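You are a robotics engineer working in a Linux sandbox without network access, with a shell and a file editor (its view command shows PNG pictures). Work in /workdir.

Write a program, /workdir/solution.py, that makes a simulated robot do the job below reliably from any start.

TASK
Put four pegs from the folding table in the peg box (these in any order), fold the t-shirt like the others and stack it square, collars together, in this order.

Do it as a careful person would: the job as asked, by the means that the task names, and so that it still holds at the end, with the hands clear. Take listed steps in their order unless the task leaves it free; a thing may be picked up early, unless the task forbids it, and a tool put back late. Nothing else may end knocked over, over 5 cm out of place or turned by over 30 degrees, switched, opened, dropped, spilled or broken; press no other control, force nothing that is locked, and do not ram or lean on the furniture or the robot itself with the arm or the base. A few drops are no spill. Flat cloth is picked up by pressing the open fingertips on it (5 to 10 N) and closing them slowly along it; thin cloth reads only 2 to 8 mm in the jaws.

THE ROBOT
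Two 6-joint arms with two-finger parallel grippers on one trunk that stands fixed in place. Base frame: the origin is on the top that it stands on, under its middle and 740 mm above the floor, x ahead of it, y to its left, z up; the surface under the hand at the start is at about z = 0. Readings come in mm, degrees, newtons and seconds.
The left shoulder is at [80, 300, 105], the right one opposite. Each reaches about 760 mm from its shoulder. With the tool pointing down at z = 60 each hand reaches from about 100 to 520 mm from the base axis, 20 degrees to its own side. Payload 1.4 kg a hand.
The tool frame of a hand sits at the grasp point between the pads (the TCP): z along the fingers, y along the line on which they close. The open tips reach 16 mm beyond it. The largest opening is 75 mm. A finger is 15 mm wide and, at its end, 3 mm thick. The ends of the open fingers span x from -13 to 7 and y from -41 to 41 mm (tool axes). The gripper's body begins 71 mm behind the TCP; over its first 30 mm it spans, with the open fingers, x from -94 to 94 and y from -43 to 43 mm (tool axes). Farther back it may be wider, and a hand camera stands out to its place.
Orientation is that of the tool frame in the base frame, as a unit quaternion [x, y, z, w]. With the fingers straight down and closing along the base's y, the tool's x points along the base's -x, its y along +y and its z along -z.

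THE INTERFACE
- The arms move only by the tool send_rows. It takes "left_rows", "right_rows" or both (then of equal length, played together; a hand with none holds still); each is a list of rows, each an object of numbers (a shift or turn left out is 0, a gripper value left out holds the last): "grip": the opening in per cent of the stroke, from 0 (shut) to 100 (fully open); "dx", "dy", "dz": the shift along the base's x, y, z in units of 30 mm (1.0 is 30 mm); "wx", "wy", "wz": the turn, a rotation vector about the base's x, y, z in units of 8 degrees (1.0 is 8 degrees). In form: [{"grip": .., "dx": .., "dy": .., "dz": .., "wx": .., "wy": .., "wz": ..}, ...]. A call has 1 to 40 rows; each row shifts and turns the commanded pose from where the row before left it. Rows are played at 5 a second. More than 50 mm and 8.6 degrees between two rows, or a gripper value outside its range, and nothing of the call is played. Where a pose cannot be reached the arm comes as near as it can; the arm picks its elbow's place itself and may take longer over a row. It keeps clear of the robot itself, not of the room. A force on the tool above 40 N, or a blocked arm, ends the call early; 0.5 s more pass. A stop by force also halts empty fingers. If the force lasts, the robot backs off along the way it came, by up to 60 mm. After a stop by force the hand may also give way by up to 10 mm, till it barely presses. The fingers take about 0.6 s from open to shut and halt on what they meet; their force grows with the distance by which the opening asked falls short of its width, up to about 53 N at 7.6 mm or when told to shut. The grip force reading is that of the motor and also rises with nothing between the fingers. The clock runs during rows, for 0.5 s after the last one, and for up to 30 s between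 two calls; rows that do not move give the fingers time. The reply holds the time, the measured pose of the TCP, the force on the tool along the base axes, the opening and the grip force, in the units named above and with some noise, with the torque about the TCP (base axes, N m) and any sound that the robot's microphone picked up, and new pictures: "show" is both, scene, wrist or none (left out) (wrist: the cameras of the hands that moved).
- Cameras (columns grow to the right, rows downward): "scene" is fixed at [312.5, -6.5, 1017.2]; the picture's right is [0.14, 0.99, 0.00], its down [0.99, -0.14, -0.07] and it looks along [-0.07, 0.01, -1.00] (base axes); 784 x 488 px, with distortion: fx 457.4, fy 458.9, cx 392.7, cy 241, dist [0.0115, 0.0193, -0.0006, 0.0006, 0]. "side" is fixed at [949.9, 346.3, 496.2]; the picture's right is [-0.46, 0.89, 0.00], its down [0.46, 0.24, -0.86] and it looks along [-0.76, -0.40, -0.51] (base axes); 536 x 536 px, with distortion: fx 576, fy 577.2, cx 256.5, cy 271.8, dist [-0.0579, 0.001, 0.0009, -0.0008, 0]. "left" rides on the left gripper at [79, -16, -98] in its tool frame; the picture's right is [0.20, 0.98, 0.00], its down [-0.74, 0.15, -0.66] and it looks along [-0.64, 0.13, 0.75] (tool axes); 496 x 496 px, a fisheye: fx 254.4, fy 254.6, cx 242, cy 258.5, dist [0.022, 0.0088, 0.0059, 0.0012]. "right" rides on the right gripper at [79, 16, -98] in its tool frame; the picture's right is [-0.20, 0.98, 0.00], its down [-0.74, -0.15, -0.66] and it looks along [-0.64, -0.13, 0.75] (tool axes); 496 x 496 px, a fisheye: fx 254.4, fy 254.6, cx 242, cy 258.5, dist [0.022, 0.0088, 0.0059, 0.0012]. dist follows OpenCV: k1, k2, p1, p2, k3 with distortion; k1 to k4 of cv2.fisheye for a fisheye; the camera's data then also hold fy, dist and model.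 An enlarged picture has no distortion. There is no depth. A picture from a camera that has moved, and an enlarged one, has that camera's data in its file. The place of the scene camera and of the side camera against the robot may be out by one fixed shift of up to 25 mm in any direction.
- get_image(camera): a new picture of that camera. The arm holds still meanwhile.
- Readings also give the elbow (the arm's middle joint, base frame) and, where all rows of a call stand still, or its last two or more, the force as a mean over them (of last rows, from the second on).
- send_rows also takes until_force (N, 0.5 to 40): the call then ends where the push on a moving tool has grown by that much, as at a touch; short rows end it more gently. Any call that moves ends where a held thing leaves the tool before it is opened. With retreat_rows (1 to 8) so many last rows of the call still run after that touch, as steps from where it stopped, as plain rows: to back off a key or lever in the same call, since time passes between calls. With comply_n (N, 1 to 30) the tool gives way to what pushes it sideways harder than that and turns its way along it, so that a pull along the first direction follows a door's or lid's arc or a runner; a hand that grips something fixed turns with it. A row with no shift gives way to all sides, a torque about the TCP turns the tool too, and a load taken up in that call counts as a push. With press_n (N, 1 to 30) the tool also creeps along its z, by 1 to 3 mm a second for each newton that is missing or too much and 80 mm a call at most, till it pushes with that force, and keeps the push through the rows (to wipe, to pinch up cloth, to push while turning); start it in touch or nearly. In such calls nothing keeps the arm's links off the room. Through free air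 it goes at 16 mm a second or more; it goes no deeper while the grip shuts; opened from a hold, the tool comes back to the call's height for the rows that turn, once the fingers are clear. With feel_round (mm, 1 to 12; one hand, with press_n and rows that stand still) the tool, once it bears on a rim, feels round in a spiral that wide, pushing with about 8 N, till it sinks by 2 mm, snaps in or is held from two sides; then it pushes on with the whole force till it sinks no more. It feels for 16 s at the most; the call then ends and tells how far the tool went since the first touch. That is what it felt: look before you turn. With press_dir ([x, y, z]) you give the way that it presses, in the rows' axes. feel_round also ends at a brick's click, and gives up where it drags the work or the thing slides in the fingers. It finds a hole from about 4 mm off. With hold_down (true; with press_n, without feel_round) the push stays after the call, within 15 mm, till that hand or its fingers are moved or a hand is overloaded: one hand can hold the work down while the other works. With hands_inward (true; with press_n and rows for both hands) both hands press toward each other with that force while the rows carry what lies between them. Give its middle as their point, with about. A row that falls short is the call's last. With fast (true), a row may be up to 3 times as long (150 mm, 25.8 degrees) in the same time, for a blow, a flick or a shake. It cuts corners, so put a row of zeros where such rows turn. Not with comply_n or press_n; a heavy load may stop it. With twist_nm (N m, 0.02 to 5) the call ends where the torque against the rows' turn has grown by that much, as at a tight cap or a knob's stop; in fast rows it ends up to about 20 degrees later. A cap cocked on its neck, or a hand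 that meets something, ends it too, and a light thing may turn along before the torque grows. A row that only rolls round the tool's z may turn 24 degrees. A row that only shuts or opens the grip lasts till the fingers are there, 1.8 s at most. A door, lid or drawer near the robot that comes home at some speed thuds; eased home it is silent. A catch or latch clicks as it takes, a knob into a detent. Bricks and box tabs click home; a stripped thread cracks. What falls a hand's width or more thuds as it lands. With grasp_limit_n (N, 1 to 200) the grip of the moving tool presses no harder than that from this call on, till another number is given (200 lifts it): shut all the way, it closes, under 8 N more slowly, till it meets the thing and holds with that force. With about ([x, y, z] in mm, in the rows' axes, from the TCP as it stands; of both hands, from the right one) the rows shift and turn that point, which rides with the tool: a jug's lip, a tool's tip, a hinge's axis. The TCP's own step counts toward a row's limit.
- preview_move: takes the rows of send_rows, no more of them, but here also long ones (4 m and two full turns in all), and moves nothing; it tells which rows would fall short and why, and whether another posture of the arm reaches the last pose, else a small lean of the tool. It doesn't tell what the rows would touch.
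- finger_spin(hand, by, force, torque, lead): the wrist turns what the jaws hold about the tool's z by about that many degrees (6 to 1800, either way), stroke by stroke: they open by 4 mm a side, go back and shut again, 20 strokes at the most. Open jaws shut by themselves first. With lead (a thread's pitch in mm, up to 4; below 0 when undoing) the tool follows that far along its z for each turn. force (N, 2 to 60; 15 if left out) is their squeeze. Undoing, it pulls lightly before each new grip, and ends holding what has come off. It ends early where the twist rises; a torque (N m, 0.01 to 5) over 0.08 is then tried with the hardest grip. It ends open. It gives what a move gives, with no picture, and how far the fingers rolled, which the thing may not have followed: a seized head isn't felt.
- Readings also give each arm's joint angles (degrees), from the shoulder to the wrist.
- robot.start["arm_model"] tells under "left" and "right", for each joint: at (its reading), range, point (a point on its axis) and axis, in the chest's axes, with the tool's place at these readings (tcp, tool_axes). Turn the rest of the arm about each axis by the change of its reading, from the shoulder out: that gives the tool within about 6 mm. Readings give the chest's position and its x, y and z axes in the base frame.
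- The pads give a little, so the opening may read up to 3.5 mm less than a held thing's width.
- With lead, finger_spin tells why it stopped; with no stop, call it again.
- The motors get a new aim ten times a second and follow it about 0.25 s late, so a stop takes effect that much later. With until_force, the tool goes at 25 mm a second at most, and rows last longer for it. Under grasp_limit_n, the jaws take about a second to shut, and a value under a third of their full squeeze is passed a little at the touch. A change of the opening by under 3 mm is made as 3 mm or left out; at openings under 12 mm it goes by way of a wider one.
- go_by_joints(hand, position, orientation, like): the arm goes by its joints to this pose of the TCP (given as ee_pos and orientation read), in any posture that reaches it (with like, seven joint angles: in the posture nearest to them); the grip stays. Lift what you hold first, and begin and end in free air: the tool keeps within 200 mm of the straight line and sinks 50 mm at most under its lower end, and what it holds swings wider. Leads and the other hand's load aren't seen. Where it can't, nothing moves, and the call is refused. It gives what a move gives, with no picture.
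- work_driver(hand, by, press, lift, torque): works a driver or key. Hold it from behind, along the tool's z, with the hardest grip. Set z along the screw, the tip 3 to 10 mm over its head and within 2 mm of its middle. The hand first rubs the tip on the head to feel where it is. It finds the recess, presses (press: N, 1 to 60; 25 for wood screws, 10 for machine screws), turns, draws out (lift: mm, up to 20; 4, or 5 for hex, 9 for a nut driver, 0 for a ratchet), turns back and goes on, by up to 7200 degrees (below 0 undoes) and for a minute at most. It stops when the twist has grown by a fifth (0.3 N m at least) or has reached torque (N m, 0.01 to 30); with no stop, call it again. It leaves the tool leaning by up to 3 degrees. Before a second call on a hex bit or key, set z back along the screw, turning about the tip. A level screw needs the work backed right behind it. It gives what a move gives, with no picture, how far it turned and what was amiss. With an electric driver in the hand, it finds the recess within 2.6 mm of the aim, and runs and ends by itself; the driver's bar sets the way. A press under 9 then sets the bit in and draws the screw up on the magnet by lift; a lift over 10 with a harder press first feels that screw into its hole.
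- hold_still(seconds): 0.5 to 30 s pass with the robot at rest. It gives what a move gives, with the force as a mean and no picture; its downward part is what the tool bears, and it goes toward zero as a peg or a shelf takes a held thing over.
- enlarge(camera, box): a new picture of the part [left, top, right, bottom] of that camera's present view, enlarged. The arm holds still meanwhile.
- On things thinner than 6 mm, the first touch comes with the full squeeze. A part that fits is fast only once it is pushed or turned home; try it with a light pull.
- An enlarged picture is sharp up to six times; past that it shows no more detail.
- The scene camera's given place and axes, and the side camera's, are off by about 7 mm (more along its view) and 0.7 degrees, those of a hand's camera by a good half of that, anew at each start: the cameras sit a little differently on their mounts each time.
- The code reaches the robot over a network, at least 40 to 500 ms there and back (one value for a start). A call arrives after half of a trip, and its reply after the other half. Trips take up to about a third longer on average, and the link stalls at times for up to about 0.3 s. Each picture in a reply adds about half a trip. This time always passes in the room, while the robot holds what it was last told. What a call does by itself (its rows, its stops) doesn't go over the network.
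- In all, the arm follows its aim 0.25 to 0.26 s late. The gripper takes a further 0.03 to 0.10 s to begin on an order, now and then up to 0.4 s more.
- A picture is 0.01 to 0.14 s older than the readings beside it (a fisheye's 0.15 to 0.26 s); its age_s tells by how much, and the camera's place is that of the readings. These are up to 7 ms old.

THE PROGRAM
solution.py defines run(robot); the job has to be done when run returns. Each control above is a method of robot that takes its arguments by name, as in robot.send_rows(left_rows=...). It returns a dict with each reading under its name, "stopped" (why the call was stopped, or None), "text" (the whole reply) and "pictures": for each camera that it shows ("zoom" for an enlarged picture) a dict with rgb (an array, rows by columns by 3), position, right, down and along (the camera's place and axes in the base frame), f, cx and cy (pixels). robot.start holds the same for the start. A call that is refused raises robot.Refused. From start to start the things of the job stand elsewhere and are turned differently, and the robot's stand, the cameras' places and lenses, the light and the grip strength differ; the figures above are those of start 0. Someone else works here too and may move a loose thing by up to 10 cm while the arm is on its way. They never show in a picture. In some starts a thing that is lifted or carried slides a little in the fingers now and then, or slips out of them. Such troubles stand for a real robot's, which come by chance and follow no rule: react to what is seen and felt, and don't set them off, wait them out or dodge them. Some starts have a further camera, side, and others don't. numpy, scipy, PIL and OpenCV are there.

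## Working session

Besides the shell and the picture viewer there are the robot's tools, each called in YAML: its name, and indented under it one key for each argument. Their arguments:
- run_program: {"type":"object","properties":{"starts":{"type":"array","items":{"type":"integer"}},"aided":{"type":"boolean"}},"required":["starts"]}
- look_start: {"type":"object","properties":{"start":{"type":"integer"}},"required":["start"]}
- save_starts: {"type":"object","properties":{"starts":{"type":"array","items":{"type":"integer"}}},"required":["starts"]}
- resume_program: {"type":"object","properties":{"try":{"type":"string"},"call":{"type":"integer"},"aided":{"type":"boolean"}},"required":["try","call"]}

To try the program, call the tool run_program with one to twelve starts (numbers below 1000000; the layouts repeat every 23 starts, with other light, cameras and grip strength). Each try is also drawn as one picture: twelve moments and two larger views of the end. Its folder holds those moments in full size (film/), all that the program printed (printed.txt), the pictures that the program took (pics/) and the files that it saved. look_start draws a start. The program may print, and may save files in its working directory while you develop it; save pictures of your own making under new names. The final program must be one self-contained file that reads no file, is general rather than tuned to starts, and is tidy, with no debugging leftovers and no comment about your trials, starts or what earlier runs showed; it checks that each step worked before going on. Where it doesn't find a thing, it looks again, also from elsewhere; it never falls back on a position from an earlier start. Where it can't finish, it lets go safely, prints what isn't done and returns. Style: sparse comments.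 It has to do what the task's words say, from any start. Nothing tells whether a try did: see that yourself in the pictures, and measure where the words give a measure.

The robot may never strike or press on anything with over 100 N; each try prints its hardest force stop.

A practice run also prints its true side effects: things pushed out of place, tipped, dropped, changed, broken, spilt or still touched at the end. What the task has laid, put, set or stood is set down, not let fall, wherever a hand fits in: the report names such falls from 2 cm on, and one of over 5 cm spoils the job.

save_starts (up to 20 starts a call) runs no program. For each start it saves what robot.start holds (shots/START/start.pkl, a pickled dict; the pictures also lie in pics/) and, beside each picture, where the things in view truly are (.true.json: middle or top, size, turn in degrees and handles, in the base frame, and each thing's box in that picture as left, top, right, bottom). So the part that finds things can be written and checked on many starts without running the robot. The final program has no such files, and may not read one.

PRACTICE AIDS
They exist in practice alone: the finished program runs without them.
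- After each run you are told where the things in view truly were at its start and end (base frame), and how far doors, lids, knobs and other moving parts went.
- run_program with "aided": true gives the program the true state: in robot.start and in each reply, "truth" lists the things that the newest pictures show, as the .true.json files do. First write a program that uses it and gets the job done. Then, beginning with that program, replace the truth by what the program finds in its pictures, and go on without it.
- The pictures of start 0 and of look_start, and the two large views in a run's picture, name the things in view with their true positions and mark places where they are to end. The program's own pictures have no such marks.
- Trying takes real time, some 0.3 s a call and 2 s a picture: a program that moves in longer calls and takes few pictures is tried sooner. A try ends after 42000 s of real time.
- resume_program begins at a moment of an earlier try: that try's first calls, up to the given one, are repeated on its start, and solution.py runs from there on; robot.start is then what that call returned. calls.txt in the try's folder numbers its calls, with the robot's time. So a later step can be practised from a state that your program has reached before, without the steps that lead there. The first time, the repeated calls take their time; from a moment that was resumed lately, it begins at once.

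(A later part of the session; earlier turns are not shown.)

```bash
cd /workdir && cat src/e_pegs.py src/f_shirt.py
```

```text
SURVEY_POSES = ((230, 100, -50), (420, 130, 30), (330, 240, -10), (330, -110, -100), (490, 110, -85), (210, -50, -45),
                (300, 40, -70), (380, 200, -60), (260, 160, -100))
PEG_SLOTS = ((0, 20, 0, 7), (0, -20, 0, 7), (17, 0, 48, 23), (-17, 0, 48, 23))
SEARCH_SPOTS = ((300, -200), (300, 200), (500, 0), (200, 0), (500, -350), (500, 350), (250, -450), (680, -100))


class Bench:
    """The table as the robot knows it: calibration, the pile, and the work with pegs and box."""

    def __init__(self, rig):
        self.rig = rig
        self.limits = self.table = None
        self.pile = None
        self.box = self.box_home = None

    def look(self, region=None):
        self.rig.park()
        return self.rig.scene_view(region)

    def headroom(self, hand, w):
        """How far the gripper's body stays off the box and the pile."""
        points, gaps = self.rig.arms[hand].shell(w), []
        for centre, yaw, length, width, top in ((*self.box, *BOX), (*self.pile, PILE_TOP)):
            beside = np.abs((points[:, :2] - centre) @ rot_z(yaw)[:2, :2]) - (length / 2, width / 2)
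            gaps.append(np.c_[beside, points[:, 2] - top].max(1).min())
        return min(gaps)

    def ground(self, p):
        """The height of what lies under the cloth at p."""
        return PILE_TOP + 6 if (np.abs(Frame(*self.pile[:2]).of(p)) < np.array(self.pile[2:]) / 2 + 8).all() else 0.0

    def survey(self):
        """Relates both arms to the scene camera by the wood grain, then measures the pile."""
        rig = self.rig
        scene = self.look()
        self.mark_table([scene])
        reference, known = scene.grain()
        shots, glances = [], []
        for hand in HANDS:
            matched = 0
            for i, (x, y, yaw) in enumerate(SURVEY_POSES):
                if i >= 6 and matched >= 4:
                    break
                rig.travel({hand: waypoint((x, y * SIDE[hand]), 160, yaw * SIDE[hand])}, opening=0, rest=1)
                glances.append((hand, rig.reading(hand), rig.wrist_view(hand)))
                matches = match_grain(glances[-1][2], reference, known & self.table)
                note('grain', hand, i, None if matches is None else len(matches[0]))  # dev
                if matches is not None:
                    shots.append((*glances[-1], matches))
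                    matched += 1
            rig.park()
        rig.scene_error = adjust(scene, shots, rig.arms, rig.homes)
        note('calibration', rig.scene_error, rig.arms['left'].errors, rig.arms['right'].errors)  # dev
        for hand in HANDS:
            rig.sync(hand, rig.sent[hand])
        views = [scene.moved(rig.scene_error)] + [view.on_arm(rig.arms[h], *reading) for h, reading, view in glances]
        self.mark_table(views)
        self.measure_pile(views)

    def mark_table(self, views):
        self.limits = find_table(views)
        self.table = ((GRID > self.limits[0]) & (GRID < self.limits[1])).all(-1)
        if self.limits[1, 0] < 800:
            self.rig.arms['left'].fence = self.limits[1] - (165, 0)
        note('table', self.limits.ravel())  # dev

    def measure_pile(self, views):
        masks = [pile_mask(view, self.table)[0] for view in views]
        spots = [GRID[m].mean(0) for m in sorted(masks, key=lambda m: abs(m.sum() - 10000))[:2] if m.sum() > 400]
        for spot in spots + [np.array(s, float) for s in SEARCH_SPOTS]:
            for radius in (150, 180, 210):
                view = self.rig.peek(spot, radius)
                if view is None:
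                    break
                pile = find_pile(view, self.table)
                note('pile', spot, pile)  # dev
                if pile and dist(pile[0], spot) < 45 and 150 < pile[3] < pile[2] < 300:
                    self.pile = pile
                    return
                mask = pile_mask(view, self.table)[0]
                if mask.sum() < 1500:
                    break
                spot = GRID[mask].mean(0)

    def search(self, finder):
        """What a finder makes of the scene picture or, failing that, of wrist pictures round the table."""
        found = finder(self.look())
        for spot in SEARCH_SPOTS:
            if found or not sample(self.table, np.array([spot], float))[0]:
                continue
            view = self.rig.peek(np.array(spot, float), 170)
            found = view and finder(view)
        return found

    def locate_box(self, guess=None):
        box = self.search(lambda view: find_box(view, self.table, guess))
        if not box:
            raise Failed('the peg box was not found')
        return box

    def loose_pegs(self, view, box):
        taken = filled(rectangle(*box, *BOX[:2])) | ~grown(self.table, -30)
        for arm in self.rig.arms.values():
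            taken |= filled(rectangle(arm.base + (0, 130 * arm.side), 0, 130, 380))
        if self.pile:
            taken |= grown(filled(rectangle(*self.pile)), 12)
        return [peg for peg in find_pegs(view, self.table) if sample(taken, peg[0][None])[0] < 0.5]

    def stow_pegs(self):
        stowed, tries, box = 0, [], None
        for _ in range(14):
            view = self.look()
            box = find_box(view, self.table, box) or self.locate_box()
            pegs = self.loose_pegs(view, box)
            note('pegs', stowed, box, pegs)  # dev
            if not pegs and stowed >= 4:
                return
            pegs = pegs or self.search(lambda v: self.loose_pegs(v, box))
            if not pegs:
                break
            peg = min(pegs, key=lambda p: dist(p[0], box[0]) + 500 * sum(dist(p[0], t) < 20 for t in tries))
            earlier = sum(dist(peg[0], t) < 20 for t in tries)
            tries.append(peg[0])
            stowed += self.stow(peg, box, PEG_SLOTS[min(stowed, 3)], view, earlier)
        if stowed < 4:
            raise Failed(f'only {stowed} of the four pegs are in the box')

    def grips(self, hand, p, closing, opening, height, tilts=(0,)):
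        """(cost, waypoint) of the ways to stand the fingertips at a height over p, closing along a heading."""
        arm, found = self.rig.arms[hand], []
        for yaw, lean, tilt in itertools.product(arm.yaws(p, closing), range(-36, 37, 6), tilts):
            w = waypoint(p, 0, yaw, lean * way(yaw) + tilt * way(yaw + 90))
            w[2] = height + tip_drop(w, opening)
            if arm.margin(w) > 4 and arm.margin(raised(w, w[2] + 25)) > 2:
                found.append((abs(lean) + 2.5 * abs(tilt) + 0.03 * abs(yaw - arm.radial(p)) + 0.01 * arm.span(p), w))
        return sorted(found, key=lambda option: option[0])

    def carried(self, hand, pick, start, goal, rise):
        """Waypoints that bring a thing, held at pick, from the pose start to the pose goal or its half turn."""
        arm, found = self.rig.arms[hand], []
        for turn in wrap(goal[1] - start[1], 180) + np.array([0, -180, 180]):
            w = raised(moved(pick, start, (goal[0], start[1] + turn)), pick[2] + rise)
            if abs(w[3] - arm.radial(w)) < 114 and arm.margin(w) > 4:
                found.append(w)
        return found

    def plan_peg(self, peg, goals, skip):
        """Hand, pick and place for the first of the goals that the arms can serve."""
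        refused = set()
        for (goal, rise), shift in itertools.product(goals, (0, 24, -24)):
            picks = [(cost, hand, pick) for hand in HANDS for cost, pick in
                     self.grips(hand, peg[0] + shift * way(peg[1]), peg[1] + 90, 36, 2, (0, 7, -7, 14, -14))]
            options = [(cost + 0.02 * abs(place[3] - pick[3]), hand, pick, place) for cost, hand, pick in picks
                       if (hand, *pick) not in refused for place in self.carried(hand, pick, peg, goal, rise)]
            options.sort(key=lambda option: option[0])
            for _, hand, pick, place in options[2 * skip:][:10]:
                inward = pick - np.r_[9 * unit(pick[:2] - self.rig.arms[hand].base), 4, 0, 0, 0]
                path = [raised(pick, 90), inward, pick, raised(pick, 90), raised(place, 90), place]
                if self.rig.can_follow({hand: path}):
                    return hand, pick, place, goal
                if not self.rig.can_follow({hand: path[:3]}):
                    refused.add((hand, *pick))
        return None

    def stow(self, peg, box, slot, view, skip):
        """Brings a peg into the box, or to a free spot that both hands reach. Returns whether it is in the box."""
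        rig = self.rig

        def seat(box):
            return box[0] + rot_z(box[1])[:2, :2] @ slot[:2], box[1] + slot[2]

        _, red, blue, seen = tints(view, 0.0, self.table)
        taken = ~seen | (np.abs(red) > 0.2)
        for centre, yaw in find_pegs(view, self.table):
            taken |= filled(rectangle(centre, yaw, 90, 30))
        room = ndimage.distance_transform_edt(~grown(grown(taken, -3), 3)) * CELL
        free = GRID.reshape(-1, 2)[np.argmax(np.minimum(room, 90) - 0.15 * np.linalg.norm(GRID - (280, 0), axis=-1))]
        goals = [(seat(box), slot[3])] + [((free, yaw), 1) for yaw in (0, 60, 120)]
        plan = self.plan_peg(peg, goals, skip) or self.plan_peg(peg, goals, 0)
        note('plan', plan)  # dev
        if plan is None:
            return False
        hand, pick, place, goal = plan
        to_box = goal is goals[0][0]
        rig.travel({hand: raised(pick, 85)}, opening=38, rest=1)
        others = [p[0] for p in find_pegs(view, self.table) if dist(p[0], peg[0]) > 5]
        close = [p[0] - peg[0] for p in find_pegs(rig.wrist_view(hand), self.table)
                 if dist(p[0], peg[0]) < 130 and all(dist(p[0], other) > 20 for other in others)]
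        note('hover', close)  # dev
        if close and min(map(np.linalg.norm, close)) > 14 and not skip:
            return False
        rig.move({hand: raised(pick, 45)}, speed=150)
        rig.move({hand: raised(pick, pick[2] - 7)}, speed=45, rest=1)
        note('touch', rig.pos(hand) - pick[:3])  # dev
        if rig.pos(hand)[2] > pick[2] + 9:
            rig.move({hand: raised(pick, 85)})
            return False
        rig.move({hand: raised(pick, rig.pos(hand)[2] + 1)}, speed=45)
        rig.jaws(hand, 0)
        if not 8 < rig.width(hand) < 24:
            rig.jaws(hand, 38)
            return False
        heap = grown(shirt_mask(view, self.table, 50.0), 60)
        way_over = np.array(rig.arms[hand].route(pick, place, 0))[:, :2]
        height = 145 if sample(heap, np.linspace(way_over[:-1], way_over[1:], 6)).any() else 85
        rig.move({hand: rig.arms[hand].route(pick, place, height) + [raised(place, 85)]}, rest=1)
        if to_box and rig.width(hand) > 8:
            now = find_box(rig.wrist_view(hand), self.table, box)
            note('box', now and (now[0] - box[0], wrap(now[1] - box[1], 180)))  # dev
            if now and (dist(now[0], box[0]) > 9 or abs(wrap(now[1] - box[1], 180)) > 8):
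                box = self.locate_box()
                options = self.carried(hand, pick, peg, seat(box), slot[3])
                to_box = bool(options)
                place = options[0] if options else raised(pick, pick[2] + 1)
                rig.travel({hand: raised(place, 85)}, rest=1)
        if rig.width(hand) < 8:
            return False
        rig.move({hand: raised(place, 62)}, speed=120)
        rig.move({hand: place}, speed=50, rest=1)
        held, height = rig.width(hand), rig.pos(hand)[2]
        note('place', held, height - place[2])  # dev
        if height > place[2] + 6:
            rig.move({hand: raised(place, height)})
        rig.jaws(hand, held + 7)
        rig.move({hand: rig.here(hand, 80)}, speed=150)
        return to_box and held > 8

    def plan_drag(self, stations):
        """Hand and waypoints that drag the box by a wall through poses (centre, yaw)."""
        box, options = self.box, []
        for hand, side in itertools.product(HANDS, (0, 90, 180, 270)):
            arm = self.rig.arms[hand]
            wall = box[0] + way(box[1] + side) * (BOX[side % 180 // 90] / 2 - 4)
            for cost, pick in self.grips(hand, wall, box[1] + side, 8, 24, (0, 6, -6)):
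                path = [pick] + [moved(pick, box, station) for station in stations]
                if all(arm.margin(w) > 4 and abs(w[3] - arm.radial(w)) < 114 for w in path):
                    crowding = max(0, 6 - arm.room(arm.sweep([raised(pick, 95)] + path + [raised(path[-1], 95)])))
                    options.append((cost + 10 * (side % 180 > 0) + 4 * crowding, hand, path))
        options.sort(key=lambda option: option[0])
        for _, hand, path in options[:20]:
            if self.rig.can_follow({hand: [raised(path[0], 95)] + path + [raised(path[-1], 95)]}):
                return hand, path, stations[-1]
        return None

    def drag_box(self, hand, path, goal):
        rig = self.rig
        rig.park([OTHER[hand]])
        rig.travel({hand: raised(path[0], 95)}, opening=32, rest=1)
        if not self.box_stands(hand):
            return
        outward = unit(path[0][:2] - self.box[0])
        for offset in (0, 10, -10):
            pick = path[0] + np.r_[offset * outward, 0, 0, 0, 0]
            rig.move({hand: [raised(pick, 72), pick]}, speed=70, rest=1)
            note('wall', offset, rig.pos(hand) - pick[:3])  # dev
            if rig.pos(hand)[2] < pick[2] + 9:
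                rig.jaws(hand, 0, grasp_limit_n=25)
                if 2 < rig.width(hand) < 15 and rig.move({hand: path[1:]}, speed=130, rest=1):
                    self.box = goal
                rig.jaws(hand, 22, grasp_limit_n=200)
                break
            rig.move({hand: raised(pick, 72)})
        rig.move({hand: rig.here(hand, 95)}, speed=150, rest=1)
        self.box_stands(hand)

    def box_stands(self, hand):
        """Whether the box is where it is thought to be; if not, its pose is put right."""
        now = find_box(self.rig.wrist_view(hand), self.table, self.box) or self.locate_box(self.box)
        note('box', now, self.box)  # dev
        if dist(now[0], self.box[0]) < 15 and abs(now[1] - self.box[1]) < 10:
            return True
        self.box = now
        return False

    def slide_box(self, goal):
        """Brings the box to a pose; near the trunk it goes straight in and out."""
        for _ in range(6):
            centre, yaw = self.box
            note('slide', self.box, goal)  # dev
            if dist(centre, goal[0]) < 18 and abs(yaw - goal[1]) < 10:
                return
            leave = enter = []
            if dist(centre, goal[0]) > 45:
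                leave = [(np.array([190.0, centre[1]]), yaw)] if centre[0] < 170 else []
                enter = [(goal[0] + (140, 0), goal[1])] if goal[0][0] < 100 else []
            halfway = np.array([280.0, (centre[1] + goal[0][1]) / 2]), (yaw + goal[1]) / 2
            plan = self.plan_drag(leave + enter + [goal]) or self.plan_drag(leave + [halfway])
            if plan is None:
                return
            self.drag_box(*plan)

    def clear_box(self):
        """Slides the box beside the trunk, to make room for the shirt."""
        self.box = self.box_home = self.locate_box()
        x = max(self.limits[0, 0], -45) + BOX[0] / 2 + 6
        for side in math.copysign(1, self.box[0][1]) * np.array([1, -1]):
            self.slide_box((np.array([x, 124 * side]), self.box[1] - wrap(self.box[1], 180)))
            if self.box[0][0] < 70:
                return
        raise Failed('the peg box could not be moved out of the way')

    def restore_box(self):
        if self.box_home:
            self.slide_box(self.box_home)
            if dist(self.box[0], self.box_home[0]) > 40 or abs(self.box[1] - self.box_home[1]) > 25:
                raise Failed('the peg box is not back in its place')


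HALF_SHIRT = np.array([(0, 155), (272, 160), (260, 203), (345, 243), (392, 160), (432, 55), (420, 30), (416, 0)], float)
SHIRT = np.vstack([HALF_SHIRT, HALF_SHIRT[-2::-1] * (1, -1)])
SHIRT_LENGTH = 432.0


class Frame:
    """Coordinates along a heading (s) and to the left of it (u)."""

    def __init__(self, origin, head):
        self.origin, self.head = np.array(origin, float), head
        self.axes = np.array([way(head), way(head + 90)])

    def __call__(self, *su):
        return self.origin + np.squeeze(su) @ self.axes

    def of(self, points):
        return (points - self.origin) @ self.axes.T


def cloth_in(view, table, z=4.0):
    """Where a view shows the shirt, where its white print, and where anything at all."""
    rgb, seen = view.plan(z)
    r, g, b = cv2.split(rgb)
    blue = grown(grown(seen & table & (b > 1.2 * r) & (b > 1.05 * g), -2), 2)
    within = ndimage.binary_fill_holes(grown(grown(blue, 20), -20))
    white = grown(grown(seen & within & ~blue & (r < 1.5 * b) & (g > 1.1 * np.median(g[blue] if blue.any() else g)), -2), 2)
    return blue | white, white, seen


def shirt_mask(view, table, z=4.0):
    return ndimage.binary_fill_holes(largest(cloth_in(view, table, z)[0]))


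def outline(mask, tolerance=0.0):
    contour = max(cv2.findContours(mask.astype(np.uint8), cv2.RETR_EXTERNAL, cv2.CHAIN_APPROX_NONE)[0], key=len)
    return place_of((cv2.approxPolyDP(contour, tolerance / CELL, True) if tolerance else contour)[:, 0, ::-1])


def depth_in(mask):
    """Distance from the mask's edge, negative outside."""
    inner, outer = (cv2.distanceTransform(m.astype(np.uint8), cv2.DIST_L2, 5) for m in (mask, ~mask))
    return CELL * np.where(mask, inner - 0.5, 0.5 - outer)


def along(corners, step=10.0):
    return np.vstack([np.linspace(a, b, max(2, int(dist(a, b) / step))) for a, b in zip(corners, corners[1:])])


def inward(mask, point):
    points = GRID[mask]
    return unit(points[np.linalg.norm(points - point, axis=1) < 45].mean(0) - point)


def loose_end(mask):
    """The tip of the lobe that sticks out most from a heap, and by how much it does."""
    rim = outline(largest(grown(grown(mask, -12), 12)))
    beyond = -sample(depth_in(grown(grown(mask, -30), 30)), rim)
    return rim[beyond.argmax()], beyond.max()


def farthest(mask, point):
    rim = outline(mask)
    return rim[np.argmax(np.linalg.norm(rim - point, axis=1))]


def find_hem(mask, head, tolerance):
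    """Frame in the middle of the hem, expected to head one way, and the hem's corners; None if no hem shows."""
    depth, found = depth_in(mask), []
    for left, right in itertools.permutations(outline(mask, 6), 2):
        half = dist(left, right) / 2
        hem = Frame((left + right) / 2, heading(left - right) - 90)
        if 120 < half < 170 and sample(depth, hem([(70, 0)] * 2))[0] > 40:
            misfit = sample(depth, hem(along([(110, half), (0, half), (0, -half), (110, -half)])))
            found.append((np.sqrt(np.mean(misfit ** 2)) + 0.12 * abs(half - 153) + 4 * (abs(wrap(hem.head - head)) > 40), hem, left, right))
    best = min(found, key=lambda option: option[0], default=None)
    note('hem', best and (best[0], best[1].origin, best[1].head, dist(*best[2:])))  # dev
    return best[1:] if best and best[0] < tolerance else None


def register(mask, frame, pattern):
    """The frame moved so that a pattern, given in it, fits the outline."""
    depth = depth_in(mask) - CELL / 2
    fit = optimize.least_squares(lambda x: sample(depth, Frame(frame.origin + x[:2] - 100, frame.head + (x[2] - 100) / 3)(pattern)),
                                 np.full(3, 100.0), diff_step=0.01, loss='soft_l1', f_scale=3).x - 100
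    return Frame(frame.origin + fit[:2], frame.head + fit[2] / 3)


def body_pattern():
    """The sides and the neck of the spread shirt."""
    pattern = along(np.vstack([SHIRT[-1:], SHIRT]))
    s, u = pattern.T
    return pattern[(s > 60) & ((s < 250) | (np.abs(u) < 120))]


def flaws(mask, hem):
    """How far the outline misses that of the spread shirt, at the body and at the sleeves."""
    half = along(np.array([(45, 0), (45, 155), (250, 160), (385, 135), (432, 55), (416, 0)], float))
    depth, s = depth_in(mask), hem.of(outline(mask))[:, 0]
    body = max(-sample(depth, hem(np.vstack([half, half * (1, -1)]))).min(), -s.min(), s.max() - SHIRT_LENGTH)
    return body, -sample(depth, hem([(315, 190), (315, -190)])).min()


def edges(mask, frame, stations):
    """The left and the right edge across a frame at stations along it."""
    s, u = frame.of(GRID[mask]).T
    cuts = [u[np.abs(s - station) < 6] for station in stations]
    return np.array([(cut.max(), cut.min()) if len(cut) else (0, 0) for cut in cuts]).T


class Packet:
    """The rectangle that a folded shirt's outline follows, heading for the fold, and how far anything sticks out of it."""

    def __init__(self, mask, head):
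        centre, yaw, _, _ = measure_packet(mask)
        frame = Frame(centre, head + wrap(yaw - head, 90))
        for _ in range(2):
            s, u = frame.of(outline(mask)).T
            fold = (s > s.max() - 35) & (np.abs(u) < 60)
            sides = [(side * u > 0) & (s > s.min() + 45) & (s < s.max() - 20) for side in (1, -1)]
            slants = [-np.polyfit(u[fold], s[fold], 1)[0]] + [np.polyfit(s[side], u[side], 1)[0] for side in sides]
            low = np.array([np.percentile(s[(s < 0) & (np.abs(u) < 70)], 15), np.percentile(u[sides[1]], 35)])
            high = np.array([np.median(s[fold]), np.percentile(u[sides[0]], 65)])
            frame = Frame(frame((low + high) / 2), frame.head + math.degrees(np.mean(slants)))
        self.frame, self.size = frame, high - low + CELL
        self.bulge = (np.abs(frame.of(outline(mask))) - self.size / 2).max()
        self.fill = (mask & filled(rectangle(frame.origin, frame.head, *self.size))).sum() * CELL ** 2 / self.size.prod()
        note('packet', frame, self.size, self.bulge, self.fill, np.degrees(slants))  # dev
```

```bash
cd /workdir && cat src/g_cloth.py src/h_fold.py
```

```text
JAW = 35.0
TURNS = (0, 20, -20, 40, -40, 65, -65, 90)


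class Spoilt(Exception):
    """A move with the cloth went wrong; the shirt has to be looked at anew."""


class Missed(Spoilt):
    """The cloth was not taken hold of, and lies as it did."""


class Cloth:
    """Seeing, pinching and laying the shirt. The stage tells how it was laid last, and held by which points."""

    def __init__(self, bench):
        self.bench, self.rig = bench, bench.rig
        self.frame = self.choose_frame()
        self.stage, self.held = 'heap', {}
        self.print_shows = False
        self.misses = 0

    def choose_frame(self):
        """Where the spread shirt lies clear of pile, table edge and trunk, and within reach of both hands."""
        bench, arms = self.bench, self.rig.arms
        room = depth_in(bench.table & ~filled(rectangle(*bench.pile)) & (GRID[..., 0] > 85))
        seen = View(self.rig.robot.start['pictures']['scene']).moved(self.rig.scene_error).plan()[1].astype(np.float32)
        shirt, swept = along(SHIRT, 30), along(np.array([(90, 240), (400, 200), (460, 0), (400, -200), (90, -240)], float), 30)

        def cost(frame):
            excess = [2 * (20 - sample(room, frame(shirt)).min()), -sample(room, frame(swept)).min()]
            for hand, arm in arms.items():
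                side = SIDE[hand]
                across = frame(40, -140 * side)
                pole = abs(arm.base @ way(heading(across - arm.base) + 90))
                excess += [1.5 * (178 - arm.span(frame(25, 140 * side))), 0.4 * (arm.span(across) - 480), 2 * (120 - pole),
                           0.4 * (arm.span(frame(330, -50 * side)) - 540), 0.7 * (arm.span(frame(470, 140 * side)) - 590)]
            return np.sum(np.maximum(excess, 0) ** 2) + 3 * abs(frame.head) + 600 * (1 - sample(seen, frame(shirt)).mean())

        frames = [Frame((x, y), head) for x in range(108, 205, 8) for y in range(-120, 81, 10) for head in range(-40, 41, 5)]
        best = min(frames, key=cost)
        note('frame', best.origin, best.head, cost(best))  # dev
        return best

    def see(self, z=4.0):
        """The shirt's mask on the table, pieced together from as many pictures as it takes."""
        view = self.bench.look(self.frame([(-30, -300), (-30, 300), (500, 300), (500, -300)]))
        cloth, white, known = np.zeros((3, *GRID.shape[:2]), bool)
        spots = [np.array(spot, float) for spot in SEARCH_SPOTS]
        for attempt in range(10):
            if view is not None:
                shown, pale, seen = cloth_in(view, self.bench.table, z)
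                seen = grown(seen, -4)
                cloth |= shown & seen & ~known
                white |= pale & seen & ~known
                known |= seen
            mask = ndimage.binary_fill_holes(largest(cloth))
            cut = grown(mask, 6) & ~known & self.bench.table
            if mask.sum() > 3000 and (cut.sum() < 15 or attempt > 4):
                self.print_shows = (white & mask).sum() > 100
                note('mask', np.packbits(mask))  # dev
                return mask
            if attempt == 0:
                view = self.rig.scene_view()
            else:
                view = self.rig.peek(GRID[largest(cut)].mean(0) if mask.sum() > 500 and cut.any() else spots.pop(0), 130)
        raise Failed('the t-shirt was not found')

    def footprint(self, mask):
        """A heap's mask less the table that it merely hides from the scene camera."""
        centre = GRID[mask].mean(0)
        behind = heading(centre - self.rig.robot.start['pictures']['scene']['position'][:2])
        for turn in (0, 100, -100, 180):
            if loose_end(mask)[1] >= 24:
                break
            view = self.rig.peek(centre + 110 * way(behind + turn), 110)
            if view is not None:
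                shown, _, seen = cloth_in(view, self.bench.table)
                carved = largest(mask & (grown(shown, 2) | ~grown(seen, -4)))
                mask = ndimage.binary_fill_holes(carved) if carved.sum() > 0.6 * mask.sum() else mask
        return mask

    def pinches(self, hand, p, closing, strictness=0.3):
        """(cost, waypoint) of the ways to pinch at p, closing as nearly as may be along a heading."""
        return [(0.6 * cost + strictness * abs(turn), w - np.r_[8 * attitude(w)[:2, 2], 0, 0, 0, 0]) for turn in TURNS
                for cost, w in self.bench.grips(hand, p, closing + turn, JAW, self.bench.ground(p), (0, 6, -6, 12, -12))]

    def tip_pinches(self, hand, mask, tip):
        into = inward(mask, tip)
        return self.pinches(hand, tip + (18 + 4 * self.misses) * into, heading(into))

    def hem_pinches(self, hand, mask, corner, other):
        """Pinches that close along the hem and take so little of it that it cannot stay doubled."""
        hem = Frame(corner, heading(other - corner))
        side = np.sign(hem.of(GRID[mask])[:, 1].mean())
        s, u = hem.of(outline(mask)).T * [[1], [side]]
        start = s[(u > 8) & (u < 30)].min(initial=10)
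        edge = u[np.abs(s - start - 30) < 10].min(initial=10)
        return self.pinches(hand, hem(start + 19, side * (edge + 9 + 4 * self.misses)), hem.head, 0.8)

    def shortlist(self, hand, options, onward):
        """(cost, path, spheres) of a hand's cheapest pinches that differ and that keep the arm clear."""
        arm, kept, attitudes = self.rig.arms[hand], [], []
        for cost, w in sorted(options, key=lambda option: option[0]):
            R = attitude(w)
            if len(kept) < 30 and all(np.sum(R * other) < 1 + 2 * math.cos(math.radians(9)) for other in attitudes):
                attitudes.append(R)
                path = [raised(w, w[2] + 55), w] + onward(hand, w)
                spheres = arm.sweep(path)
                room = min(arm.room(spheres), self.bench.headroom(hand, w), self.bench.headroom(hand, path[-1]))
                kept += [(cost + 3 * max(0, 8 + 4 * self.misses - room), path, spheres)] if room > -3 else []
        return kept

    def choose(self, options, onward=lambda hand, w: []):
        """The paths, from above the pinch on, of the best pinches that the hands can make together; else None."""
        def cost(both):
            gap = gaps_between(both[0][2], both[1][2]).min() if len(both) > 1 else 99
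            return sum(option[0] for option in both) + 3 * max(0, 14 - gap) + 6 * max(0, 4 - gap)

        lists = [self.shortlist(hand, found, onward) for hand, found in options.items()]
        ranked, refused = [(cost(both), both) for both in itertools.product(*lists)], []
        for _ in range(min(14, len(ranked))):
            _, both = min(ranked, key=lambda r: r[0] + 12 * sum(option is other for option in r[1] for other in refused))
            ranked = [r for r in ranked if r[1] is not both]
            paths = {hand: option[1] for hand, option in zip(options, both)}
            note('try', cost(both), [option[0] for option in both])  # dev
            if self.rig.can_follow({h: [p[0], raised(p[1], p[1][2] - 14)] + p[1:] for h, p in paths.items()}):
                return paths
            refused += both
        return None

    def pinch(self, paths, creep=None):
        """Presses the open fingertips on the cloth and closes them slowly, shifting by creep meanwhile."""
        rig = self.rig
        grips = {hand: path[1] for hand, path in paths.items()}
        note('pinch', grips)  # dev
        rig.park([hand for hand in HANDS if hand not in grips])
        if not rig.travel({hand: path[0] for hand, path in paths.items()}, opening=JAW):
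            self.miss('the arms did not get to the cloth')
        down = rig.move({h: [raised(w, w[2] + 24), raised(w, w[2] - 9 - 2 * self.misses)] for h, w in grips.items()}, speed=[150, 58])
        lacking = {h: np.clip(8 - (rig.pos(h)[2] - rig.aim[h][2]), 0, 8) for h in grips}
        note('lacking', down, lacking, {h: rig.pos(h) - w[:3] for h, w in grips.items()})  # dev
        rows = {h: [rig.here(h, rig.aim[h][2] - lacking[h] + wiggle, share * creep[h] if creep else (0, 0))
                    for share, wiggle in ((0, -1.2), (0.3, 0), (0.55, -1.2), (0.8, 0), (1, -1.2))] for h in grips}
        if not (down and rig.play(rows, {1: 0.77 * JAW, 2: 0.55 * JAW, 3: 12, 4: 0}) and self.holding(grips)):
            self.let_go(grips)
            self.miss('a pinch came up empty')
        self.misses = 0
        self.stage = 'heap'

    def miss(self, why):
        self.misses = min(self.misses + 1, 3)
        raise Missed(why)

    def holding(self, hands):
        return all(0.4 < self.rig.width(hand) < 20 for hand in hands)

    def let_go(self, hands, shifts=None, speed=20):
        rig, shifts = self.rig, shifts or dict.fromkeys(hands, (0, 0))
        rig.move({h: [rig.here(h, rig.aim[h][2] + rise, shifts[h]) for rise in (0, 20, 55)] for h in hands},
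                 speed=[speed, 60, 200], opening=[26, None, None])

    def carry(self, paths, speed=230.0, **options):
        """Moves the held cloth; after a slip or a stop one hand lays it out."""
        if self.rig.move(paths, speed, **options) and self.holding(paths):
            return
        note('carry failed', self.rig.last['text'][:200])  # dev
        held = [hand for hand in paths if self.holding([hand])]
        for hand in paths:
            if hand not in held[:1]:
                self.let_go([hand])
                self.rig.park([hand])
        if held:
            self.set_down(held[0])
        raise Spoilt('the cloth slipped or the arm was stopped')

    def set_down(self, hand):
        self.draw_out(hand, hand, 'rough')

    def over(self, hand, p, z, yaw=None):
        az = self.rig.arms[hand].radial(p)
        return waypoint(p, z, az if yaw is None else az + np.clip(yaw - az, -95, 95))

    def draw_out(self, hand, side, stage):
        """Lifts the shirt clear and lays it out long, with the held point toward a side."""
        rig = self.rig
        start, end = self.frame(np.array([(55, -190), (345, 235)] if hand == side else [(345, -220), (95, 210)]) * (1, SIDE[side]))
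        here = rig.aim[hand]
        rig.move({hand: [raised(here, max(here[2], 130)), self.over(hand, (here[:2] * 3 + start) / 4, max(here[2], 400)),
                         self.over(hand, start, 560)]}, 320)
        if self.holding([hand]):
            rig.move({hand: [self.over(hand, start, 520), self.over(hand, end + 0.06 * (start - end), 50), self.over(hand, end, 24)]},
                     [230, 230, 110])
        if self.holding([hand]):
            self.stage, self.held = stage, {side: end}
        self.let_go([hand])

    def lay_line(self, mask, tip, side, stage='line'):
        options = {hand: self.tip_pinches(hand, mask, tip) for hand in HANDS}
        for hand in sorted(HANDS, key=lambda h: min((cost for cost, _ in options[h]), default=999)):
            paths = self.choose({hand: options[hand]})
            if paths:
                self.pinch(paths)
                return self.draw_out(hand, side, stage)
        self.stage = 'heap'
        raise Spoilt('the tip is out of reach')

    def lay_pair(self, mask, tips, stage):
        """Hangs the shirt taut from two tips and lays it toward the trunk."""
        rig, frame = self.rig, self.frame
        drop, widest, step = (410, 300, 12) if stage == 'hem' else (345, 480, 24)
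        paths = self.choose({hand: self.hem_pinches(hand, mask, tips[hand], tips[OTHER[hand]]) if stage == 'hem'
                             else self.tip_pinches(hand, mask, tips[hand]) for hand in HANDS})
        if paths is None:
            side = min(HANDS, key=lambda hand: np.abs(frame.of(tips[hand]) - (200, 0)).max())
            return self.lay_line(mask, tips[side], side)
        grips = {hand: path[1] for hand, path in paths.items()}
        span = grips['left'][:2] - grips['right'][:2]
        gap, turn = float(np.linalg.norm(span)) - 10, wrap(frame.head + 90 - heading(span))

        def both(s, z):
            return {h: self.over(h, frame(s, SIDE[h] * gap / 2), z, grips[h][3] + turn) for h in HANDS}

        def fits(s, z):
            return all(rig.arms[h].fitted(w) is not None and rig.arms[h].room(rig.arms[h].sweep(w)) > 4 for h, w in both(s, z).items())

        self.pinch(paths)
        self.carry({h: [rig.here(h, 120), both(290, drop + 60)[h]] for h in HANDS}, 300)
        slack = gap - dist(rig.pos('left'), rig.pos('right'))
        while gap + step < widest:
            gap += step
            self.carry(both(290, drop + 60))
            lag = gap - dist(rig.pos('left'), rig.pos('right')) - slack
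            note('stretch', gap, lag, slack)  # dev
            if lag > 7:
                gap -= lag
                break
        near = next((s for s in range(25, 200, 5) if fits(s, 22)), 200)
        far = next((s for s in range(near + drop + 90, 200, -5) if fits(s, drop + 25)), 200)
        note('lay', gap, near, far)  # dev
        stations = (far, drop + 25), (near + 45, 50), (near, 22)
        self.carry({h: [both(*station)[h] for station in stations] for h in HANDS}, [260, 230, 110])
        self.let_go(HANDS, {h: 14 * SIDE[h] * frame.axes[1] for h in HANDS}, 34)
        self.stage, self.held = stage, {h: w[:2] for h, w in both(near, 0).items()}

    def held_tip(self, mask, side, away):
        """The tip of the outline by which the shirt was held on a side."""
        rim = outline(mask)
        offsets = np.linalg.norm(rim - self.held[side], axis=1)
        close = rim[offsets < offsets.min() + 35]
        return close[np.argmax(np.linalg.norm(close - away, axis=1))]

    def open_further(self, mask):
        """One step from a heap by way of a line, the diagonal and the sleeves to a shirt laid by its hem."""
        if self.stage == 'heap':
            mask = self.footprint(mask)
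            tip, lobe = loose_end(mask)
            note('lobe', tip, lobe)  # dev
            return self.lay_line(mask, tip, 'right', 'line' if lobe >= 17 else 'rough')
        if self.stage in ('rough', 'line'):
            side, = self.held
            tip = farthest(mask, self.held[side])
            if self.stage == 'rough':
                return self.lay_line(mask, tip, OTHER[side])
            return self.lay_pair(mask, {side: self.held_tip(mask, side, tip), OTHER[side]: tip}, 'diagonal')
        hem = find_hem(mask, self.frame.head + 180, 9 if self.stage == 'sleeves' else 5)
        if hem:
            lead = (hem[1] - hem[2]) @ self.frame.axes[1]
            swap = self.print_shows if abs(lead) < 130 else lead < 0
            return self.lay_pair(mask, dict(zip(HANDS, hem[:0:-1] if swap else hem[1:])), 'hem')
        rim = outline(mask)
        tip = rim[np.argmax(self.frame.of(rim)[:, 0])]
        side = max(HANDS, key=lambda hand: dist(self.held[hand], tip))
        if self.stage == 'sleeves':
            return self.lay_line(mask, tip, OTHER[side])
        if self.print_shows:
            return self.lay_line(mask, tip, side)
        return self.lay_pair(mask, {side: self.held_tip(mask, side, tip), OTHER[side]: tip}, 'sleeves')

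    def spread(self):
        """Opens the shirt out on its front, with the collar away from the trunk. Returns its mask and hem frame."""
        repeats = 0
        for _ in range(18):
            mask = self.see()
            note('stage', self.stage, self.print_shows)  # dev
            try:
                if self.stage != 'hem':
                    self.open_further(mask)
                    continue
                hem = find_hem(mask, self.frame.head, 7.5)
                if hem and abs(wrap(hem[0].head - self.frame.head)) < 30 and not self.print_shows:
                    fit = register(mask, hem[0], body_pattern())
                    body, sleeves = flaws(mask, fit)
                    note('open', body, sleeves, fit.origin, fit.head)  # dev
                    if body < 18 + 4 * repeats and sleeves < 12 + 20 * repeats and dist(fit.origin, self.frame.origin) < 60:
                        return mask, fit
                    repeats += 1
                    if repeats % 2:
                        self.lay_pair(mask, dict(zip(HANDS, hem[1:])), 'hem')
                        continue
                corner = self.held_tip(mask, 'left' if self.print_shows else 'right', self.frame(200, 0))
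                self.lay_line(mask, corner, 'right')
            except Spoilt as trouble:
                note('spoilt', trouble)  # dev
        raise Failed('the t-shirt could not be spread out')


def closing_way(w, toward):
    """The level direction in which the jaws close, on the side of a given direction."""
    line = unit(attitude(w)[:2, 1])
    return line * math.copysign(1, line @ toward)


class Folder(Cloth):
    """Folds the spread shirt like those on the pile: both sides in, then the collar over onto the hem."""

    def __init__(self, bench):
        super().__init__(bench)
        self.size = np.array(bench.pile[2:]) + (3, 4)
        self.patience = 2

    def expect(self, excess, what):
        """Gives up a fold that is beyond a limit; after a few such, only one that is far beyond it."""
        note('expect', what, excess)  # dev
        if excess > (0 if self.patience > 0 else 15):
            self.patience -= 1
            raise Spoilt(what)

    def insist(self, step):
        """Repeats a step for as long as its pinch comes up empty and the shirt stays as it was."""
        for _ in range(3):
            with contextlib.suppress(Missed):
                return step()
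        raise Spoilt('the cloth could not be pinched')

    def turn_over(self, options, line, insides, thickness, sweep):
        """Carries a flap across a fold line, given as a frame that heads the way the flap goes."""
        def creep(hand, w):
            return (JAW / 2 - 2) * closing_way(w, insides[hand])

        def arc(hand, w):
            s, u = line.of(w[:2] + creep(hand, w))
            path = [waypoint(line(s * math.cos(a) - thickness * a / math.pi, u),
                             w[2] + (14 - 0.62 * s) * math.sin(a) + (thickness + 4) * a / math.pi, w[3], w[4:])
                    for a in np.radians((30, 65, 100, 135, 160, 180))]
            end = self.rig.arms[hand].within(path[-1])
            return path[:-1] + [raised(end, thickness + 4 + tip_drop(end, 26))]

        paths = self.choose(options, arc)
        if paths is None:
            self.miss('the flap is out of reach')
        self.pinch(paths, {h: creep(h, path[1]) for h, path in paths.items()})
        self.carry({h: path[2:] for h, path in paths.items()}, [130, 190, 190, 190, 150, 90], rest=1)
        note('turned', {h: self.rig.pos(h) - p[-1][:3] for h, p in paths.items()})  # dev
        self.let_go(paths, dict.fromkeys(paths, sweep * line.axes[0]), 20 + sweep)

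    def fold_side(self, mask, hem, hand, offsets):
        """Folds a side in along the line that lies so far from the middle at the hem and at the sleeve."""
        side, rim = SIDE[hand], outline(mask)
        s, u = hem.of(rim).T * [[1], [side]]
        sleeve = rim[np.argmax(np.where(s > 240, u - 0.15 * np.abs(s - 345), -999))]
        into, inset = inward(mask, sleeve), 17 + 4 * self.misses
        corner = hem(s[(u > 90) & (u < 125)].min() + 17, side * (np.percentile(u[(s < 110) & (u > 120)], 70) - inset))
        ends = hem([(20, side * offsets[0]), (345, side * offsets[1])])
        line = Frame(ends[0], heading(ends[1] - ends[0]) - 90 * side)
        options = {hand: self.pinches(hand, sleeve + (inset + 2) * into, line.head, 0.6),
                   OTHER[hand]: self.pinches(OTHER[hand], corner, line.head, 0.6)}
        self.turn_over(options, line, {hand: into, OTHER[hand]: way(hem.head - 45 * side)}, 6, 9)

    def fold_sides(self):
        half = self.size[1] / 2
        offsets = half + np.array([-11.0, 2.0])
        mask, hem = self.spread()
        pattern = hem.of(outline(mask))[::3]
        self.insist(lambda: self.fold_side(mask, hem, 'left', offsets))

        def second():
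            mask = self.see()
            fit = register(mask, hem, pattern[(pattern[:, 0] > 40) & (pattern[:, 1] < 50)])
            off = edges(mask, fit, (110, 170, 230, 290, 350))[0] - half - (-6, -3, -1, 0, -2)
            note('left folded', fit, off)  # dev
            self.expect(max(np.abs(off).max() - 20, fit.of(GRID[mask])[:, 1].max() - half - 24), 'the left side is not folded straight')
            self.fold_side(mask, fit, 'right', offsets - 0.6 * np.clip([off[:2].mean(), off[2:].mean()], -14, 14))

        self.insist(second)
        return hem.head

    def end_pinches(self, mask, frame, turn, inset, offset):
        """Pinches for both corners of the far end of a strip or a packet."""
        s, u = frame.of(outline(mask)).T
        middle, options = np.mean(np.percentile(u[s > s.max() - 130], (3, 97))), {}
        for hand in HANDS:
            across = middle + offset * SIDE[hand]
            end = s[np.abs(u - across - 8 * SIDE[hand]) < 6].max(initial=s.max() - 50)
            options[hand] = self.pinches(hand, frame(end - inset - 4 * self.misses, across), frame.head + turn * SIDE[hand], 1.2)
        return options

    def fold_collar(self, head):
        mask = self.see()
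        centre, yaw, long, _ = measure_packet(mask)
        head += wrap(yaw - head, 180)
        strip = Frame(centre + long / 2 * way(head), head)
        left, right = edges(mask, strip, (-320, -260, -200, -140, -80))
        note('strip', strip, long, left, right)  # dev
        self.expect(max(np.abs(left - right - self.size[1])[2:].max() - 22, np.ptp(strip.of(GRID[mask])[:, 1]) - self.size[1] - 32,
                        abs(long - SHIRT_LENGTH + 12) - 35), 'the sides are not folded straight')
        line = Frame(strip(-self.size[0] - 8, 0), head + 180)
        self.turn_over(self.end_pinches(mask, strip, 45, 14, 72), line, {h: way(head - 135 * SIDE[h]) for h in HANDS}, 12, 25)
        return head

    def untidiness(self, packet):
        return max(np.abs(packet.size - self.size).max() - 20, packet.bulge - 15, 100 * (0.88 - packet.fill))

    def fold(self):
        """Returns the folded shirt's mask and the heading of its fold."""
        head = self.fold_sides()
        head = self.insist(lambda: self.fold_collar(head))
        mask = self.see(8.0)
        self.expect(self.untidiness(Packet(mask, head)) - 10, 'the collar is not folded over straight')
        return mask, head
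```

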